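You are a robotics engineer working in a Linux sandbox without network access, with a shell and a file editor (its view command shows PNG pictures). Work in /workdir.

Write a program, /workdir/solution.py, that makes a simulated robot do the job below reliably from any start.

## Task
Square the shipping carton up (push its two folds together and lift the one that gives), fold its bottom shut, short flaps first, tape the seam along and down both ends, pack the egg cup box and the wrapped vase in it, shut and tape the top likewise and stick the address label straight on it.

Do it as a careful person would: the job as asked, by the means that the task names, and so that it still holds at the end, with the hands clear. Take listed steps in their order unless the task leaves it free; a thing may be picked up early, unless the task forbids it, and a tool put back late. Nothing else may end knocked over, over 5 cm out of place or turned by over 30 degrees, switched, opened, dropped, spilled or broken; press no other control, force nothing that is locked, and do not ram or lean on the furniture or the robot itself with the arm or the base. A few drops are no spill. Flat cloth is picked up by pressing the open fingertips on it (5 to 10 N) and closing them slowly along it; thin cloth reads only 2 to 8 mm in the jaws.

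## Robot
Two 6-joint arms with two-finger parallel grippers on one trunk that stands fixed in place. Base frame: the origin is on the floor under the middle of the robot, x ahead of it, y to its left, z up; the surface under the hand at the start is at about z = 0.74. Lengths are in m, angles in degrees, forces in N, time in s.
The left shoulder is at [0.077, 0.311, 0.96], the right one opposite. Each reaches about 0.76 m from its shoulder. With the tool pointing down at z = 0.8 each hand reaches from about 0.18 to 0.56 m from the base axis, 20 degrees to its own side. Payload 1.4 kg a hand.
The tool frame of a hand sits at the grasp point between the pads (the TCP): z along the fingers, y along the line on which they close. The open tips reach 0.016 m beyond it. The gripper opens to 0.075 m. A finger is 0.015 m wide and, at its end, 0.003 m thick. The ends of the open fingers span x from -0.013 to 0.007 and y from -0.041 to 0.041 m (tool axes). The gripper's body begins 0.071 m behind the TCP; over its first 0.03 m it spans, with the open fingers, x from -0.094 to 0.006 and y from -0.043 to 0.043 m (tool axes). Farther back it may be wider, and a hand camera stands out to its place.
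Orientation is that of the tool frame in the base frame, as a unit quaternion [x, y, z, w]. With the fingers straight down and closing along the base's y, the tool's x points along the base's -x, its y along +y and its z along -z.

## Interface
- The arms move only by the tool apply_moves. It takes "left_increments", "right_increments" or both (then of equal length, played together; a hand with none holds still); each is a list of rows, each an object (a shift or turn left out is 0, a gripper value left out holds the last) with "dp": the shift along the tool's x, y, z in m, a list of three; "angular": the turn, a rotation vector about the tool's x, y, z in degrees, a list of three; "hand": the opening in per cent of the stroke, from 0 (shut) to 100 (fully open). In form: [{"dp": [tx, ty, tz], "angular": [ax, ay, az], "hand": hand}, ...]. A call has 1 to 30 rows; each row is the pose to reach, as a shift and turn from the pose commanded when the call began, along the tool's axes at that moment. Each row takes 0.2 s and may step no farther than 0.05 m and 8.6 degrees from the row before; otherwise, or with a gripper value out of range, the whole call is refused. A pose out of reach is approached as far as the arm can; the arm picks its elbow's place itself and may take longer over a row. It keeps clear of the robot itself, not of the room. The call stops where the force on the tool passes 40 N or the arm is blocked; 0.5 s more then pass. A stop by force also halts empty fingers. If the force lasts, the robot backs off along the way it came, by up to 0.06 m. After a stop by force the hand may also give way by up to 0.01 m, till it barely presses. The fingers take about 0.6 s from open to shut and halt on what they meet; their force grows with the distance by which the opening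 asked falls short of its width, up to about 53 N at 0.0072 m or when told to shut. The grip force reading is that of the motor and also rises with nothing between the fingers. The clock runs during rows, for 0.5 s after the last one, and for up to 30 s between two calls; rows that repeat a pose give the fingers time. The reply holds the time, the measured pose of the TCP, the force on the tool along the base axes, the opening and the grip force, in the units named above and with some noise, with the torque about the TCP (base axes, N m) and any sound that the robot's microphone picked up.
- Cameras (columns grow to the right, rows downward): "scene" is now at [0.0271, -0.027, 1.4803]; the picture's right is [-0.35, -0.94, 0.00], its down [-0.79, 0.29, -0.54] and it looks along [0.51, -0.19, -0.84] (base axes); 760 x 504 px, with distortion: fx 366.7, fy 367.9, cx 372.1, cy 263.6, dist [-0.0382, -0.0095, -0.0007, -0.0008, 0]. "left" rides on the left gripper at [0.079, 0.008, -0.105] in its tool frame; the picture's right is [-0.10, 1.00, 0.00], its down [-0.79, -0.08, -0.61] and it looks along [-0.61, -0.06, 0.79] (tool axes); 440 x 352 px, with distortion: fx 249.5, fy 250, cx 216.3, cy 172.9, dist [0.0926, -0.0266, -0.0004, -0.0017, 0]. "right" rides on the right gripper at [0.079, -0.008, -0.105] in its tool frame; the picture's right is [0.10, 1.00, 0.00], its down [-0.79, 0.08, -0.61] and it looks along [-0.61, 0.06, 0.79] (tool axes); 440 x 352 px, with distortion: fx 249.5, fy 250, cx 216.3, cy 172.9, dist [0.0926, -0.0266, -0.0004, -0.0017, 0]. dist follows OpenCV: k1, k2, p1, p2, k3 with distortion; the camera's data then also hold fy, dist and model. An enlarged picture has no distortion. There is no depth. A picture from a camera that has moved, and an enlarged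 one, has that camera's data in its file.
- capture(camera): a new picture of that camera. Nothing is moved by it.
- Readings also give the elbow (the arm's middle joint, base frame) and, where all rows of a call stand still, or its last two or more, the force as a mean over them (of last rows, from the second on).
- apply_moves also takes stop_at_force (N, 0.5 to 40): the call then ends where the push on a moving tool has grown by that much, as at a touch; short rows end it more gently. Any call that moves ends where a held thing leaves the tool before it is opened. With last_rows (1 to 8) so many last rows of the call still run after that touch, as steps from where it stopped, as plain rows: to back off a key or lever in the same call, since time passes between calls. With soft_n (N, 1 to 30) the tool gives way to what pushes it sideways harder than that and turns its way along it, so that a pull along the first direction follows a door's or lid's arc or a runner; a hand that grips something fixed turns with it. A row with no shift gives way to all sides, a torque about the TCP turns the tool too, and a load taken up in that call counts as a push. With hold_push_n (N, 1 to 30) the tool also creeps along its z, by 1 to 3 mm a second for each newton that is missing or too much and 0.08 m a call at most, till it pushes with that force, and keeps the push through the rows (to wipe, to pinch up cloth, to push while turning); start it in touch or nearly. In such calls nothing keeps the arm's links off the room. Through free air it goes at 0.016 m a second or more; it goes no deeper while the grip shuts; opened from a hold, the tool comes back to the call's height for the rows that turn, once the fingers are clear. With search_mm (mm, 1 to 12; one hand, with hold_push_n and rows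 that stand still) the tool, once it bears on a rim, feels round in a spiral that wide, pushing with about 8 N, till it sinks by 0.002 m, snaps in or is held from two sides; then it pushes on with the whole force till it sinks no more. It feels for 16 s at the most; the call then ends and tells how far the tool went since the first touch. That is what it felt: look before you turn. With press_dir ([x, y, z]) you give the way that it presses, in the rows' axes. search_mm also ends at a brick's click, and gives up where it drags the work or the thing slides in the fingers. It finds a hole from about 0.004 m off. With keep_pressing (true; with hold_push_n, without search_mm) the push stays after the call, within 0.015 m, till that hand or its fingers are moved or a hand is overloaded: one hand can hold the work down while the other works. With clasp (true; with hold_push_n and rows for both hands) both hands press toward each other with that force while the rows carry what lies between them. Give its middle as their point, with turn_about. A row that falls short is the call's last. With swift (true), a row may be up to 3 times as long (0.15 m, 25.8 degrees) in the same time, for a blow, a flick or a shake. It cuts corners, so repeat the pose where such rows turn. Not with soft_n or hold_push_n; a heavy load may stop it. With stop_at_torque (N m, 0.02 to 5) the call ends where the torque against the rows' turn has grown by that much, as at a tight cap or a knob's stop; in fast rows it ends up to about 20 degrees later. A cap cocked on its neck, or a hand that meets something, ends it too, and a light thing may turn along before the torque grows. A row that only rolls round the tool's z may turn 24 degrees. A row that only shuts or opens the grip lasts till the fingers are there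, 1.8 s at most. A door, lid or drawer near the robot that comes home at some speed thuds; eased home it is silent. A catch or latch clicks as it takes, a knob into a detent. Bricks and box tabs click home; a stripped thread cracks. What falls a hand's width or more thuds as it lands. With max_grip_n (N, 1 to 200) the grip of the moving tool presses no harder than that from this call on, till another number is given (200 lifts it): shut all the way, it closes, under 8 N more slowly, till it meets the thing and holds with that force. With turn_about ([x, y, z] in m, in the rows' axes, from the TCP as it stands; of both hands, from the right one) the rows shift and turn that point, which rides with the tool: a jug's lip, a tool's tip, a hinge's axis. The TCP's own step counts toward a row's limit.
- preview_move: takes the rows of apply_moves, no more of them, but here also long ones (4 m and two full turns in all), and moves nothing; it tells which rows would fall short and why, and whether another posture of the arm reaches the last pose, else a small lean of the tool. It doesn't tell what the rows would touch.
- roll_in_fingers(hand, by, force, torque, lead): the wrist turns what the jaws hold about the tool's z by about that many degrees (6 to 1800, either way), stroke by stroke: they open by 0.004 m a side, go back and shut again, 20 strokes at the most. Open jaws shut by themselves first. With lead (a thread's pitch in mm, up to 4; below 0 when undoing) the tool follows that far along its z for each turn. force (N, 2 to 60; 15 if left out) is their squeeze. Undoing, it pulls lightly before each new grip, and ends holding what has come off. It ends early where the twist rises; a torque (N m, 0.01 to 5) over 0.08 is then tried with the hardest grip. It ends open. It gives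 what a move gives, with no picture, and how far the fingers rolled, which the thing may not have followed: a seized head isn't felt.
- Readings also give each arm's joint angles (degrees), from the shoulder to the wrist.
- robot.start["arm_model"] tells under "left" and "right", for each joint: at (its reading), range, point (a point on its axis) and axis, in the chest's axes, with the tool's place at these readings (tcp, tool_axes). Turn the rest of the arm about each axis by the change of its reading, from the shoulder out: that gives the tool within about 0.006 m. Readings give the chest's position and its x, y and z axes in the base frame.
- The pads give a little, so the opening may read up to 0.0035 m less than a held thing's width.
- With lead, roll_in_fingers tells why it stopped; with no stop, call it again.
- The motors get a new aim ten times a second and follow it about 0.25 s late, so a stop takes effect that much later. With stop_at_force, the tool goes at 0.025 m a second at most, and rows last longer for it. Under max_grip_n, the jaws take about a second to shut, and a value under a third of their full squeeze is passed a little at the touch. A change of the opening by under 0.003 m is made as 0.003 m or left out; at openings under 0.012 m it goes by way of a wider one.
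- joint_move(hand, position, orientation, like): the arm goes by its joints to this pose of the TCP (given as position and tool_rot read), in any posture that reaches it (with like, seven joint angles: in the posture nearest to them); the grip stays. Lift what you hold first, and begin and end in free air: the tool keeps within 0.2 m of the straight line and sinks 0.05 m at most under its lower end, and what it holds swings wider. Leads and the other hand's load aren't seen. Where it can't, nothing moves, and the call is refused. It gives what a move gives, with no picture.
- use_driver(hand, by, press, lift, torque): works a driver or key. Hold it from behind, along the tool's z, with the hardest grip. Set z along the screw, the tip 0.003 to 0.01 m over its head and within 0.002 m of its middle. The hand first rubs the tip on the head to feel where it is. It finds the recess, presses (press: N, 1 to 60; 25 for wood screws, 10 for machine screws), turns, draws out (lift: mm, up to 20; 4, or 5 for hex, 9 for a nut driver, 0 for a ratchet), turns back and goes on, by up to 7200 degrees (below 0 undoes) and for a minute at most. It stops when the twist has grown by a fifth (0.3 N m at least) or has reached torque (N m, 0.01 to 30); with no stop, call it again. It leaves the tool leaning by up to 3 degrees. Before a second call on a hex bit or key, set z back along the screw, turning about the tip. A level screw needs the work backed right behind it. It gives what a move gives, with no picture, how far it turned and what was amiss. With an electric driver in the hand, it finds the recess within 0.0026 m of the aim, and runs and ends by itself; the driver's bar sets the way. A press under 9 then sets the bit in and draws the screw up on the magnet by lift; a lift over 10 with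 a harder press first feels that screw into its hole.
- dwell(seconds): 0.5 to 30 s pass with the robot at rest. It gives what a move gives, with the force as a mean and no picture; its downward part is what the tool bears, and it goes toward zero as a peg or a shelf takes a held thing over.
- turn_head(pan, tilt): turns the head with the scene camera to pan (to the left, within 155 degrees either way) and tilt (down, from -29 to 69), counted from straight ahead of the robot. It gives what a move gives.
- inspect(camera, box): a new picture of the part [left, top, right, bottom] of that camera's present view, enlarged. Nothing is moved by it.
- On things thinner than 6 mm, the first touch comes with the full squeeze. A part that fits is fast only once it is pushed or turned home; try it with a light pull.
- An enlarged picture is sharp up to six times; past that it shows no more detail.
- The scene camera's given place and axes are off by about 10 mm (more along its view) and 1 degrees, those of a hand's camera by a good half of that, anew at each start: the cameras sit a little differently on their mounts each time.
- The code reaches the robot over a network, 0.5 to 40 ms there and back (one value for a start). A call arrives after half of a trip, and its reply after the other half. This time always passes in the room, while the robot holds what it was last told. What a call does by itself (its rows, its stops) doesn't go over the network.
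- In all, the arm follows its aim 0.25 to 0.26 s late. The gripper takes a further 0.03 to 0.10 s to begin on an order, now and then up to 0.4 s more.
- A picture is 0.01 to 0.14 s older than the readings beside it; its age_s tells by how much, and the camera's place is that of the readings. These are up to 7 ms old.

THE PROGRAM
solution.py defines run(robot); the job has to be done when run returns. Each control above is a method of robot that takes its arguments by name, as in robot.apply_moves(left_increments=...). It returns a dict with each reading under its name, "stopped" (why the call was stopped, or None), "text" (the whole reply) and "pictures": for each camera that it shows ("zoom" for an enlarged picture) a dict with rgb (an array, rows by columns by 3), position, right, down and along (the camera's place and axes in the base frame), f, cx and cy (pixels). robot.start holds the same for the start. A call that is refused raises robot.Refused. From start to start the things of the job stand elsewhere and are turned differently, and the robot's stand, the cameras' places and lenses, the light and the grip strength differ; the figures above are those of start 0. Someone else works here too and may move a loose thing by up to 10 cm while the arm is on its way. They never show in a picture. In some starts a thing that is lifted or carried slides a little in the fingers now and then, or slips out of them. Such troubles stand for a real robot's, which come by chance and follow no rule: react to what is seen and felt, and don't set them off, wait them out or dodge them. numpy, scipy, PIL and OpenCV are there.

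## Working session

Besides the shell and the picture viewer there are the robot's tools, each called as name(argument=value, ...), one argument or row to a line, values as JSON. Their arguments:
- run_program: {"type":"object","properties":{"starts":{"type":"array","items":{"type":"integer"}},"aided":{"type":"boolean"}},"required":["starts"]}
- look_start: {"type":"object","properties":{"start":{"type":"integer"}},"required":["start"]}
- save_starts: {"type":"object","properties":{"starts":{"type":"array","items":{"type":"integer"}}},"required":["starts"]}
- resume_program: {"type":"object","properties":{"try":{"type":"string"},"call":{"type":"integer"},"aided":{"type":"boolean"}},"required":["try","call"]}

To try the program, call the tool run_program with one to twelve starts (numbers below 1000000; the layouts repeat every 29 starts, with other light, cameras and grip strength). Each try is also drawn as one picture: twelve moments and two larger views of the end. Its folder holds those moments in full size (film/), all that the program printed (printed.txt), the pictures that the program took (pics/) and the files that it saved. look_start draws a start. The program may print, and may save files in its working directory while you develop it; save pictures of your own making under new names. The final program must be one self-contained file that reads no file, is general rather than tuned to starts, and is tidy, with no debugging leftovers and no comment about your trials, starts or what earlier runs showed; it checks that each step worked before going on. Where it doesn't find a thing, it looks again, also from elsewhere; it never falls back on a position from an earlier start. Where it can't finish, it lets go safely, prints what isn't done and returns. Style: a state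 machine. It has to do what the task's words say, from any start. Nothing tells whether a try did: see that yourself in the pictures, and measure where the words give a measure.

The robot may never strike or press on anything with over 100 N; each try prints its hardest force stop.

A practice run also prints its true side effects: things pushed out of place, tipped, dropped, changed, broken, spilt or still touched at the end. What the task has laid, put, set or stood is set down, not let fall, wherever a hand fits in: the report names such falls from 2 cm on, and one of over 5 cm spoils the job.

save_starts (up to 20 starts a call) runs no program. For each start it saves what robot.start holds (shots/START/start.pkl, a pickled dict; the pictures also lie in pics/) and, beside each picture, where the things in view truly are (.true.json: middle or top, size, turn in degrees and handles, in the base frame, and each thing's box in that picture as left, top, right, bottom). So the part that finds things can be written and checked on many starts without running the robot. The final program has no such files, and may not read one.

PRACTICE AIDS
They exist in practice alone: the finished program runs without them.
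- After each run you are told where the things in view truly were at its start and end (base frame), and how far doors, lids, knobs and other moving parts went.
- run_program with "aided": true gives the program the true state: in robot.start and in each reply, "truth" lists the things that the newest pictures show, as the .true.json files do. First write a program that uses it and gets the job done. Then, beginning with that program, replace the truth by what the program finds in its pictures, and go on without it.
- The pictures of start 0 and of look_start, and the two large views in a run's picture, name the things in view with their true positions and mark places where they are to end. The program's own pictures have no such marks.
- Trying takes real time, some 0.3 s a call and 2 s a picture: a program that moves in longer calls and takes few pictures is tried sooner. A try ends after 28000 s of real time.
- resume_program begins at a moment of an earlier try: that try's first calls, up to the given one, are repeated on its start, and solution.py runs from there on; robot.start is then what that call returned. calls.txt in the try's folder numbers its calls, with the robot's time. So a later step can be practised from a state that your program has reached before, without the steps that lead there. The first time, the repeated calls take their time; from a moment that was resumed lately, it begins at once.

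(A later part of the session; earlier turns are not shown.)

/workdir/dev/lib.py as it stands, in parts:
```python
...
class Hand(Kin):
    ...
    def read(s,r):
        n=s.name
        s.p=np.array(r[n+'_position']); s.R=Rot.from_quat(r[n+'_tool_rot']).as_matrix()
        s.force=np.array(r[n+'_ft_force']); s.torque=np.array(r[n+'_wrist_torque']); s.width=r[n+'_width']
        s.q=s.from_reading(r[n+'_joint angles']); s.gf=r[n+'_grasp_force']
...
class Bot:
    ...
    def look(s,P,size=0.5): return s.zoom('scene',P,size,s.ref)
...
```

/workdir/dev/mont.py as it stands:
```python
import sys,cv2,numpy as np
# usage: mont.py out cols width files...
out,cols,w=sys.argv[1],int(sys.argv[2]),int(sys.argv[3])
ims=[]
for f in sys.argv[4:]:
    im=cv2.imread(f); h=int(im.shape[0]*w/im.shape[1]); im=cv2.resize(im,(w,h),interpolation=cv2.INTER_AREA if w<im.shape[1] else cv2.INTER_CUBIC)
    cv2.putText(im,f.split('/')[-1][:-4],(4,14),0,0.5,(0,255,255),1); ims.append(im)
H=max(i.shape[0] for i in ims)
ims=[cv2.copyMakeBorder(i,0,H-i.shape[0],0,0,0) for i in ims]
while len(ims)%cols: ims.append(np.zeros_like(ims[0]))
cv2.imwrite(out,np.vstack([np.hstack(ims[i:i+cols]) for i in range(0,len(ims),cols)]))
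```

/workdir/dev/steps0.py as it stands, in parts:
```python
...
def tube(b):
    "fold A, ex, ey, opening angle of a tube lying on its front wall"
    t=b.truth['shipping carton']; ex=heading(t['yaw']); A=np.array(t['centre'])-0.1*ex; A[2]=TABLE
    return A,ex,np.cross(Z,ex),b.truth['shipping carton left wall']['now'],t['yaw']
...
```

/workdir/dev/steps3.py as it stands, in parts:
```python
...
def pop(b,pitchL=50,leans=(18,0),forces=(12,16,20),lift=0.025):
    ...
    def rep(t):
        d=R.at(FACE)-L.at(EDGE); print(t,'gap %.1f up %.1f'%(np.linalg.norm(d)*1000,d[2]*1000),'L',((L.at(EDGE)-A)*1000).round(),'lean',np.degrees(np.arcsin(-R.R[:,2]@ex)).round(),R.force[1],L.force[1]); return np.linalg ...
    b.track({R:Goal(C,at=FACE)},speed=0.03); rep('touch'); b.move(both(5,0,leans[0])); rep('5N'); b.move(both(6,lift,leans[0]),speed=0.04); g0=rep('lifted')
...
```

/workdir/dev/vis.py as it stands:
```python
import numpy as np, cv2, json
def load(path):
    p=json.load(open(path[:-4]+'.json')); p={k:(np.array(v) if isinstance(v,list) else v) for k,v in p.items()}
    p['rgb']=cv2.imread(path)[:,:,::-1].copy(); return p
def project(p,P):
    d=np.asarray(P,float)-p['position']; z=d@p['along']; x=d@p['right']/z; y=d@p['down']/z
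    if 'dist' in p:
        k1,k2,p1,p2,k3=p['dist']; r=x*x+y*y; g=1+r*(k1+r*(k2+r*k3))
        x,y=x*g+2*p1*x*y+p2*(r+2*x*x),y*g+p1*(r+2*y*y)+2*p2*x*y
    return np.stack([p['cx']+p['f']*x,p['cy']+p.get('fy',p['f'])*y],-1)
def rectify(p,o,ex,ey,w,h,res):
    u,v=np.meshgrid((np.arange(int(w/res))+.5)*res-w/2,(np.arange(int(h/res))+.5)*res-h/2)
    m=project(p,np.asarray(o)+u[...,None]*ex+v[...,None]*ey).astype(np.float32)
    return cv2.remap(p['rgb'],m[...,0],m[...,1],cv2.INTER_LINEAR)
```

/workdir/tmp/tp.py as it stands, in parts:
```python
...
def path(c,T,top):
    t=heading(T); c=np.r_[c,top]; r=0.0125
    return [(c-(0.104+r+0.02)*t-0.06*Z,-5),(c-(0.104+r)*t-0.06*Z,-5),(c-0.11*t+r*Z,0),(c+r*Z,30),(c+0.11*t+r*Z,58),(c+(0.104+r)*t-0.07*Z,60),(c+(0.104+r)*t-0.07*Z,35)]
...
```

resume_program(
  try="011_start0",
  call=23,
  aided=true,
)

```text
start 0: the program ran to its end; ended at 85 s after 36 calls; force stops 0; side effects: pot carton is still touched; pot carton right is still touched; pot carton back is still touched; picture: runs/085_start0/film.png
truly, at the start (base frame, m): shipping carton middle [0.418, -0.008, 0.742], turned -100.0 degrees; egg cup box middle [0.435, 0.176, 0.763], turned -57.0 degrees; shipping carton inside top [0.372, 0.001, 0.813], turned -100.0 degrees; wrapped vase middle [0.605, 0.137, 0.762], turned 7.0 degrees; address label middle [0.317, -0.351, 0.815], turned -76.0 degrees; shipping carton back bottom flap middle [0.305, -0.129, 0.751], turned to 0.0 degrees (shut 90.0, open 0.0); shipping carton back wall middle [0.393, -0.146, 0.751], turned to 178.0 degrees (shut 90.0, open 0.0); shipping carton front bottom flap middle [0.331, 0.008, 0.742], turned to 0.0 degrees (shut 90.0, open 0.0); shipping carton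 left bottom flap middle [0.34, 0.037, 0.748], turned to 0.0 degrees (shut 90.0, open 0.0); shipping carton back top flap middle [0.48, -0.162, 0.751], turned to 0.0 degrees (shut 90.0, open 0.0); label feeder middle [0.342, -0.344, 0.777], turned -76.0 degrees; shipping carton left wall middle [0.424, 0.022, 0.748], turned to 2.0 degrees (shut 90.0, open 0.0); shipping carton front top flap middle [0.506, -0.024, 0.742], turned to 0.0 degrees (shut 90.0, open 0.0); shipping carton left top flap middle [0.507, 0.006, 0.748], turned to 0.0 degrees (shut 90.0, open 0.0); red tape gun middle [0.593, -0.413, 0.769], turned 114.0 degrees
truly, at the end (base frame, m): shipping carton middle [0.416, 0.159, 0.745], turned -92.0 degrees; egg cup box middle [0.28, 0.569, 0.763], turned 23.0 degrees; shipping carton inside top [0.369, 0.164, 0.817], turned -92.0 degrees; wrapped vase middle [0.514, 0.459, 0.762], turned 31.0 degrees; address label middle [0.317, -0.351, 0.815], turned -76.0 degrees; shipping carton right wall middle [0.409, -0.011, 0.758], turned to 5.4 degrees (shut 90.0, open 0.0); shipping carton left wall middle [0.417, 0.19, 0.755], turned to 5.4 degrees (shut 90.0, open 0.0); shipping carton back wall middle [0.41, 0.021, 0.767], turned to 174.6 degrees (shut 90.0, open 0.0); shipping carton right bottom flap middle [0.324, -0.007, 0.758], turned to 0.0 degrees (shut 90.0, open 0.0); shipping carton left bottom flap middle [0.332, 0.193, 0.755], turned to 0.0 degrees (shut 90.0, open 0.0); shipping carton left top flap middle [0.502, 0.186, 0.755], turned to -0.1 degrees (shut 90.0, open 0.0); shipping carton back bottom flap middle [0.321, 0.024, 0.767], turned to 0.0 degrees (shut 90.0, open 0.0); shipping carton back top flap middle [0.499, 0.017, 0.767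], turned to 0.0 degrees (shut 90.0, open 0.0); shipping carton front bottom flap middle [0.327, 0.163, 0.745], turned to 0.1 degrees (shut 90.0, open 0.0); shipping carton front top flap middle [0.504, 0.155, 0.745], turned to 0.1 degrees (shut 90.0, open 0.0); label feeder middle [0.342, -0.344, 0.777], turned -76.0 degrees
truly, parts that move: shipping carton back bottom flap turns from 90 (shut) to 0 (open) degrees: 0 at the start, 0 to 0 on the way, 0 at the end; shipping carton back wall turns from 90 (shut) to 0 (open) degrees: 178 at the start, 167.8 to 178 on the way, 174.6 at the end; shipping carton front bottom flap turns from 90 (shut) to 0 (open) degrees: 0 at the start, 0 to 0.1 on the way, 0.1 at the end; shipping carton left bottom flap turns from 90 (shut) to 0 (open) degrees: 0 at the start, 0 to 0 on the way, 0 at the end; shipping carton back top flap turns from 90 (shut) to 0 (open) degrees: 0 at the start, 0 to 0 on the way, 0 at the end; shipping carton left wall turns from 90 (shut) to 0 (open) degrees: 2 at the start, 2 to 12.2 on the way, 5.4 at the end; shipping carton front top flap turns from 90 (shut) to 0 (open) degrees: 0 at the start, 0 to 0.1 on the way, 0.1 at the end; shipping carton left top flap turns from 90 (shut) to 0 (open) degrees: 0 at the start, -0.1 to 0 on the way, -0.1 at the end
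[25] l [0.5   0.301 0.779] d [-2  5 12] [1 1 0] F [ 0.3 -0.3 -0.3] w 0.0748
[26] l [0.502 0.301 0.776] d [1 5 9] [1 0 0] F [0.  0.4 2.2] w 0.0533
CHECKPOINT clear call 33
[41] l [0.421 0.27  0.751] d [ 3  1 -3] [ 0 -1  0] F [ 0.7  3.2 11.1] w 0.0
[41] r [ 0.403 -0.113  0.755] d [ 0  0 -1] [0 0 0] F [-0.1 -0.6  0.8] w 0.0
touch gap 350.6 up 11.5 L [ 3.  4. -3.] lean 17.0 -1.4 1.5
5N gap 341.1 up 12.4 L [ 3.  3. -3.] lean 18.0 -3.3 6.4
lifted gap 341.2 up 32.9 L [ 3.  2. -3.] lean 18.0 -3.7 7.6
12N 18 gap 337.9 up 33.4 L [ 3.  1. -2.] lean 19.0 -9.1 12.2
12N 12 gap 337.2 up 36.6 L [ 2.  1. -2.] lean 14.0 -10.6 11.3
12N 6 gap 336.7 up 35.3 L [ 2.  1. -2.] lean 9.0 -11.1 11.4
12N 0 gap 336.8 up 35.2 L [ 2.  1. -2.] lean 3.0 -11.8 10.5
16N 0 gap 334.8 up 35.5 L [ 0. -1. -2.] lean 2.0 -16.8 15.3
16N 6 gap 334.3 up 32.1 L [-1. -2. -2.] lean 7.0 -11.1 13.7
16N 12 gap 334.9 up 30.9 L [-1. -2. -2.] lean 12.0 -11.7 13.4
16N 18 gap 335.6 up 31.0 L [-1. -2. -2.] lean 18.0 -11.6 12.6
20N 18 gap 333.5 up 29.4 L [-1. -3. -1.] lean 18.0 -15.7 17.1
20N 12 gap 332.6 up 35.1 L [-1. -3. -1.] lean 15.0 -19.0 16.8
20N 6 gap 331.8 up 34.3 L [-1. -3. -1.] lean 9.0 -18.9 15.3
20N 0 gap 330.6 up 36.8 L [-1. -3. -1.] lean 4.0 -19.7 17.2
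24N 0 gap 328.9 up 36.8 L [-1. -4. -1.] lean 4.0 -23.0 19.1
STOP stopped in row 3 (right hand): the arm was blocked; the commanded pose is now the measured one
24N 6 gap 340.4 up 31.9 L [-1.  0. -1.] lean 5.0 -1.8 3.1
5.4
```

```bash
cd /workdir; python3 - <<'E'
s=open('dev/steps3.py').read()
s=s.replace("d=R.at(FACE)-L.at(EDGE); print(t,","b.look(A+0.17*ex,0.5); d=R.at(FACE)-L.at(EDGE); print(t,'th',tube(b)[3],")
open('dev/steps3.py','w').write(s)
E
cat > dev/exp.py <<'E'
from steps3 import *
def run(robot):
    b=Bot(robot,'/workdir/runs/085_start0/clear.state'); L,R=b.L,b.R
    pop(b,forces=(10,13,16,19),lift=0.04)
E
```

```text
(no output)
```

resume_program(
  try="085_start0",
  call=33,
  aided=true,
)

```text
start 0: the program ran to its end; ended at 88 s after 48 calls; force stops 0; side effects: pot carton is still touched; pot carton right is still touched; picture: runs/086_start0/film.png
truly, at the start (base frame, m): shipping carton middle [0.418, -0.008, 0.742], turned -100.0 degrees; egg cup box middle [0.435, 0.176, 0.763], turned -57.0 degrees; shipping carton inside top [0.372, 0.001, 0.813], turned -100.0 degrees; wrapped vase middle [0.605, 0.137, 0.762], turned 7.0 degrees; address label middle [0.317, -0.351, 0.815], turned -76.0 degrees; shipping carton back bottom flap middle [0.305, -0.129, 0.751], turned to 0.0 degrees (shut 90.0, open 0.0); shipping carton back wall middle [0.393, -0.146, 0.751], turned to 178.0 degrees (shut 90.0, open 0.0); shipping carton front bottom flap middle [0.331, 0.008, 0.742], turned to 0.0 degrees (shut 90.0, open 0.0); shipping carton left bottom flap middle [0.34, 0.037, 0.748], turned to 0.0 degrees (shut 90.0, open 0.0); shipping carton back top flap middle [0.48, -0.162, 0.751], turned to 0.0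 degrees (shut 90.0, open 0.0); label feeder middle [0.342, -0.344, 0.777], turned -76.0 degrees; shipping carton left wall middle [0.424, 0.022, 0.748], turned to 2.0 degrees (shut 90.0, open 0.0); shipping carton front top flap middle [0.506, -0.024, 0.742], turned to 0.0 degrees (shut 90.0, open 0.0); shipping carton left top flap middle [0.507, 0.006, 0.748], turned to 0.0 degrees (shut 90.0, open 0.0); red tape gun middle [0.593, -0.413, 0.769], turned 114.0 degrees
truly, at the end (base frame, m): shipping carton middle [0.417, 0.161, 0.742], turned -93.0 degrees; egg cup box middle [0.28, 0.569, 0.763], turned 23.0 degrees; shipping carton inside top [0.37, 0.163, 0.813], turned -93.0 degrees; wrapped vase middle [0.514, 0.459, 0.762], turned 31.0 degrees; address label middle [0.317, -0.351, 0.815], turned -76.0 degrees; shipping carton left wall middle [0.419, 0.194, 0.767], turned to 17.7 degrees (shut 90.0, open 0.0); shipping carton right wall middle [0.409, -0.007, 0.763], turned to 17.7 degrees (shut 90.0, open 0.0); shipping carton back wall middle [0.41, 0.027, 0.788], turned to 162.3 degrees (shut 90.0, open 0.0); shipping carton right bottom flap middle [0.324, -0.002, 0.763], turned to 0.0 degrees (shut 90.0, open 0.0); shipping carton left bottom flap middle [0.334, 0.199, 0.767], turned to 0.0 degrees (shut 90.0, open 0.0); shipping carton left top flap middle [0.503, 0.19, 0.767], turned to -0.1 degrees (shut 90.0, open 0.0); shipping carton right top flap middle [0.493, -0.011, 0.763], turned to -0.0 degrees (shut 90.0, open 0.0); shipping carton back bottom flap middle [0.322, 0.032, 0.788], turned to 0.0 degrees (shut 90.0, open 0.0); shipping carton back top flap middle [0.499, 0.023, 0.788], turned to 0.0 degrees (shut 90.0, open 0.0); shipping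 carton front bottom flap middle [0.328, 0.165, 0.742], turned to 0.1 degrees (shut 90.0, open 0.0); shipping carton front top flap middle [0.506, 0.156, 0.742], turned to 0.1 degrees (shut 90.0, open 0.0)
truly, parts that move: shipping carton back bottom flap turns from 90 (shut) to 0 (open) degrees: 0 at the start, 0 to 0 on the way, 0 at the end; shipping carton back wall turns from 90 (shut) to 0 (open) degrees: 178 at the start, 162.3 to 178 on the way, 162.3 at the end; shipping carton front bottom flap turns from 90 (shut) to 0 (open) degrees: 0 at the start, 0 to 0.1 on the way, 0.1 at the end; shipping carton left bottom flap turns from 90 (shut) to 0 (open) degrees: 0 at the start, 0 to 0 on the way, 0 at the end; shipping carton back top flap turns from 90 (shut) to 0 (open) degrees: 0 at the start, 0 to 0 on the way, 0 at the end; shipping carton left wall turns from 90 (shut) to 0 (open) degrees: 2 at the start, 2 to 17.8 on the way, 17.7 at the end; shipping carton front top flap turns from 90 (shut) to 0 (open) degrees: 0 at the start, 0 to 0.1 on the way, 0.1 at the end; shipping carton left top flap turns from 90 (shut) to 0 (open) degrees: 0 at the start, -0.1 to 0 on the way, -0.1 at the end
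[42] l [0.421 0.271 0.751] d [ 2  2 -3] [ 0 -1  0] F [-0.7  3.  10.5] w 0.0
[42] r [ 0.402 -0.113  0.755] d [-1  0 -1] [0 0 0] F [-0.3 -0.2  0.1] w 0.0
touch th 2.0 gap 352.3 up 11.3 L [ 3.  5. -3.] lean 17.0 -2.4 2.6
5N th 2.0 gap 340.9 up 13.2 L [ 3.  3. -3.] lean 18.0 -4.3 5.2
lifted th 2.0 gap 341.5 up 48.6 L [ 3.  3. -2.] lean 19.0 -1.9 7.9
10N 18 th 2.0 gap 339.7 up 49.8 L [ 2.  2. -2.] lean 19.0 -6.6 11.0
10N 12 th 2.0 gap 339.3 up 52.8 L [ 2.  2. -2.] lean 15.0 -8.8 10.9
10N 6 th 2.0 gap 338.7 up 52.1 L [ 2.  2. -2.] lean 9.0 -8.1 10.9
10N 0 th 2.0 gap 338.3 up 51.0 L [ 2.  2. -2.] lean 3.0 -9.2 11.0
13N 0 th 2.0 gap 336.8 up 50.9 L [ 2.  1. -2.] lean 3.0 -11.3 12.5
13N 6 th 2.0 gap 337.0 up 47.2 L [ 2.  1. -2.] lean 8.0 -8.2 13.4
13N 12 th 2.0 gap 337.4 up 47.5 L [ 2.  1. -2.] lean 13.0 -8.2 14.2
13N 18 th 2.0 gap 337.9 up 47.5 L [ 2.  1. -2.] lean 19.0 -8.1 14.2
16N 18 th 2.0 gap 336.5 up 46.8 L [ 1.  0. -1.] lean 19.0 -11.4 12.3
16N 12 th 2.0 gap 335.7 up 51.8 L [ 1.  0. -1.] lean 15.0 -14.8 12.4
16N 6 th 2.0 gap 335.1 up 50.1 L [ 1. -0. -1.] lean 9.0 -15.0 13.3
16N 0 th 4.0 gap 334.6 up 49.9 L [ 1. -0. -1.] lean 3.0 -15.5 12.7
19N 0 th 17.7 gap 330.8 up 50.4 L [ 1. -1. -1.] lean 3.0 -16.4 16.9
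19N 6 th 17.2 gap 331.0 up 49.7 L [ 1. -1. -1.] lean 8.0 -14.0 15.2
19N 12 th 17.3 gap 331.5 up 50.0 L [ 1. -1. -1.] lean 13.0 -13.0 15.3
19N 18 th 17.7 gap 332.4 up 51.3 L [ 1. -1. -1.] lean 20.0 -13.4 15.8
17.7
```

```bash
cd /workdir
ls runs/006_start1 runs/006_start1/pics; cat runs/006_start1/pics/*zoom.json | head -c 900; echo; cat runs/006_start1/pics/00[1-9]_scene.json | head -c 700; python3 dev/mont.py tmp/c.png 3 620 $(for k in 2 8 11 14 19 22; do ls runs/006_start$k/pics/00[1-9]_scene.png; done)
```

```text
runs/006_start1:
calls.txt
film
film.png
pics
printed.txt
solution.py
truth.json

runs/006_start1/pics:
000_left.json
000_left.png
000_right.json
000_right.png
000_scene.json
000_scene.png
004_scene.json
004_scene.png
005_zoom.json
005_zoom.png
006_zoom.json
006_zoom.png
{"position": [0.0375, -0.0116, 1.4875], "right": [-0.1385, -0.9904, 0.0], "down": [-0.7812, 0.1093, -0.6146], "along": [0.6087, -0.0851, -0.7888], "f": 1977.9, "cx": -216.1, "cy": 68.6, "age_s": 0.018}{"position": [0.0375, -0.0116, 1.4875], "right": [-0.1385, -0.9904, 0.0], "down": [-0.7812, 0.1093, -0.6146], "along": [0.6087, -0.0852, -0.7888], "f": 834.9, "cx": 525.0, "cy": 156.1, "age_s": 0.048}
{"position": [0.0375, -0.0116, 1.4875], "right": [-0.1385, -0.9904, 0.0], "down": [-0.7812, 0.1093, -0.6146], "along": [0.6087, -0.0851, -0.7888], "f": 402.4, "cx": 372.1, "cy": 263.6, "fy": 403.7, "dist": [-0.0382, -0.0095, -0.0007, -0.0008, 0], "model": "radial", "age_s": 0.045}
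```

View /workdir/tmp/c.png

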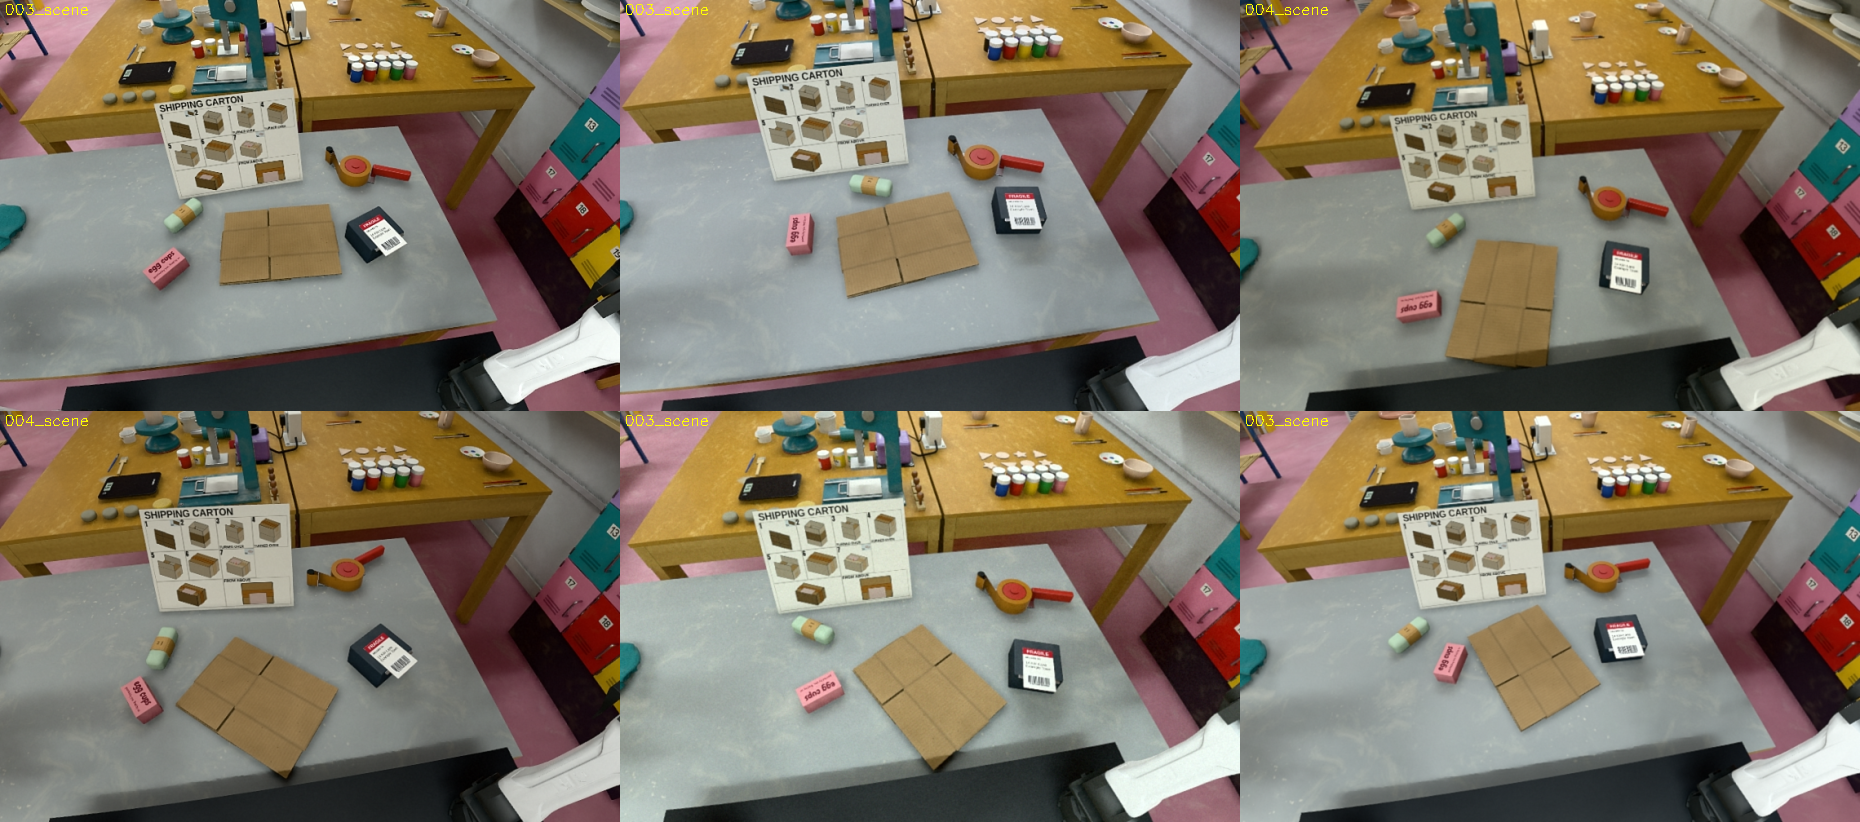

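```bash
cd /workdir; cat > tmp/t.py <<'E'
import sys; sys.path.insert(0,'/workdir/dev')
from vis import *
import glob
import matplotlib; matplotlib.use('Agg')
E
python3 -c "import matplotlib; print(matplotlib.__version__)"; python3 - <<'E'
import sys; sys.path.insert(0,'/workdir/dev')
from vis import *
import glob
T=json.load(open('/workdir/shots/0/pics/000_scene.true.json'))
for t in T['things']: print({k:v for k,v in t.items() if k not in('box','tilt')})
for k in (1,2,3,4,8,11,14,18,19,22,23,26):
    p=load(sorted(glob.glob(f'/workdir/runs/006_start{k}/pics/00[1-9]_scene.png'))[0])
    g=np.median(rectify(p,[0.42,0.3,0.74],np.array([0,-1,0]),np.array([-1,0,0]),0.6,0.3,0.004).reshape(-1,3),0); print(k,g,end='; ')
E
```

```text
{'name': 'shipping carton', 'centre': [0.418, -0.008, 0.742], 'size': [0.2, 0.106, 0.004], 'yaw': -100.0, 'foot_top_z': [0.74, 0.743]}
{'name': 'egg cup box', 'centre': [0.435, 0.176, 0.763], 'size': [0.1, 0.054, 0.046], 'yaw': -57.0, 'foot_top_z': [0.74, 0.786]}
{'name': 'shipping carton inside', 'top': [0.372, 0.001, 0.813], 'size': [0.188, 0.128], 'yaw': -100.0}
{'name': 'wrapped vase', 'centre': [0.605, 0.137, 0.762], 'size': [0.125, 0.046, 0.044], 'yaw': 7.0, 'foot_top_z': [0.74, 0.784]}
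{'name': 'address label', 'centre': [0.317, -0.351, 0.815], 'size': [0.076, 0.114, 0.0], 'yaw': -76.0, 'foot_top_z': [0.814, 0.816]}
{'name': 'shipping carton back bottom flap', 'centre': [0.305, -0.129, 0.751], 'handles': [[0.273, -0.156, 0.751]], 'moves': 'turns', 'axis': [-0.18, -0.98, 0.0], 'pivot': [0.341, -0.136, 0.751], 'now': 0.0, 'shut_open': [90.0, 0.0]}
{'name': 'shipping carton back wall', 'centre': [0.393, -0.146, 0.751], 'moves': 'turns', 'axis': [-0.98, 0.18, 0.0], 'pivot': [0.375, -0.244, 0.749], 'now': 178.0, 'shut_open': [90.0, 0.0]}
{'name': 'shipping carton front bottom flap', 'centre': [0.331, 0.008, 0.742], 'handles': [[0.31, 0.045, 0.742]], 'moves': 'turns', 'axis': [0.18, 0.98, 0.0], 'pivot': [0.366, 0.002, 0.742], 'now': 0.0, 'shut_open': [90.0, 0.0]}
{'name': 'shipping carton left bottom flap', 'centre': [0.34, 0.037, 0.748], 'handles': [[0.309, 0.02, 0.749]], 'moves': 'turns', 'axis': [-0.18, -0.98, 0.03], 'pivot': [0.375, 0.031, 0.748], 'now': 0.0, 'shut_open': [90.0, 0.0]}
{'name': 'shipping carton back top flap', 'centre': [0.48, -0.162, 0.751], 'handles': [[0.507, -0.167, 0.751]], 'moves': 'turns', 'axis': [0.18, 0.98, 0.0], 'pivot': [0.445, -0.155, 0.751], 'now': 0.0, 'shut_open': [90.0, 0.0]}
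{'name': 'label feeder', 'centre': [0.342, -0.344, 0.777], 'size': [0.12, 0.118, 0.075], 'yaw': -76.0, 'foot_top_z': [0.74, 0.815]}
{'name': 'shipping carton left wall', 'centre': [0.424, 0.022, 0.748], 'moves': 'turns', 'axis': [-0.98, 0.18, 0.0], 'pivot': [0.411, -0.047, 0.749], 'now': 2.0, 'shut_open': [90.0, 0.0]}
{'name': 'shipping carton front top flap', 'centre': [0.506, -0.024, 0.742], 'handles': [[0.532, -0.029, 0.742]], 'moves': 'turns', 'axis': [-0.18, -0.98, 0.0], 'pivot': [0.471, -0.018, 0.742], 'now': 0.0, 'shut_open': [90.0, 0.0]}
{'name': 'shipping carton left top flap', 'centre': [0.507, 0.006, 0.748], 'handles': [[0.534, 0.001, 0.748]], 'moves': 'turns', 'axis': [0.18, 0.98, -0.03], 'pivot': [0.472, 0.013, 0.748], 'now': 0.0, 'shut_open': [90.0, 0.0]}
{'name': 'red tape gun', 'centre': [0.593, -0.413, 0.769], 'size': [0.307, 0.125, 0.058], 'yaw': 114.0, 'foot_top_z': [0.74, 0.798], 'handles': [[0.647, -0.492, 0.769]]}
1 [151. 152. 146.]; 2 [138. 141. 139.]; 3 [149. 154. 149.]; 4 [132. 135. 129.]; 8 [156. 164. 165.]; 11 [136. 131. 123.]; 14 [130. 122. 117.]; 18 [152. 156. 151.]; 19 [168. 178. 173.]; 22 [156. 162. 160.]; 23 [141. 143. 139.]; 26 [142. 142. 135.]; Traceback (most recent call last):
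  File "<string>", line 1, in <module>
    import matplotlib; print(matplotlib.__version__)
    ^^^^^^^^^^^^^^^^^
ModuleNotFoundError: No module named 'matplotlib'
```

```bash
cd /workdir; ls dev; wc -l dev/*.py
```

```text
__pycache__
clear.py
d.sh
dry.py
exp.py
kin.py
lib.py
lib_old.py
mont.py
ms.sh
steps0.py
steps1.py
steps2.py
steps3.py
stiff.py
vis.py
   14 dev/clear.py
   28 dev/dry.py
    4 dev/exp.py
   42 dev/kin.py
  243 dev/lib.py
  162 dev/lib_old.py
   11 dev/mont.py
  177 dev/steps0.py
  124 dev/steps1.py
   91 dev/steps2.py
   71 dev/steps3.py
   11 dev/stiff.py
   14 dev/vis.py
  992 total
```

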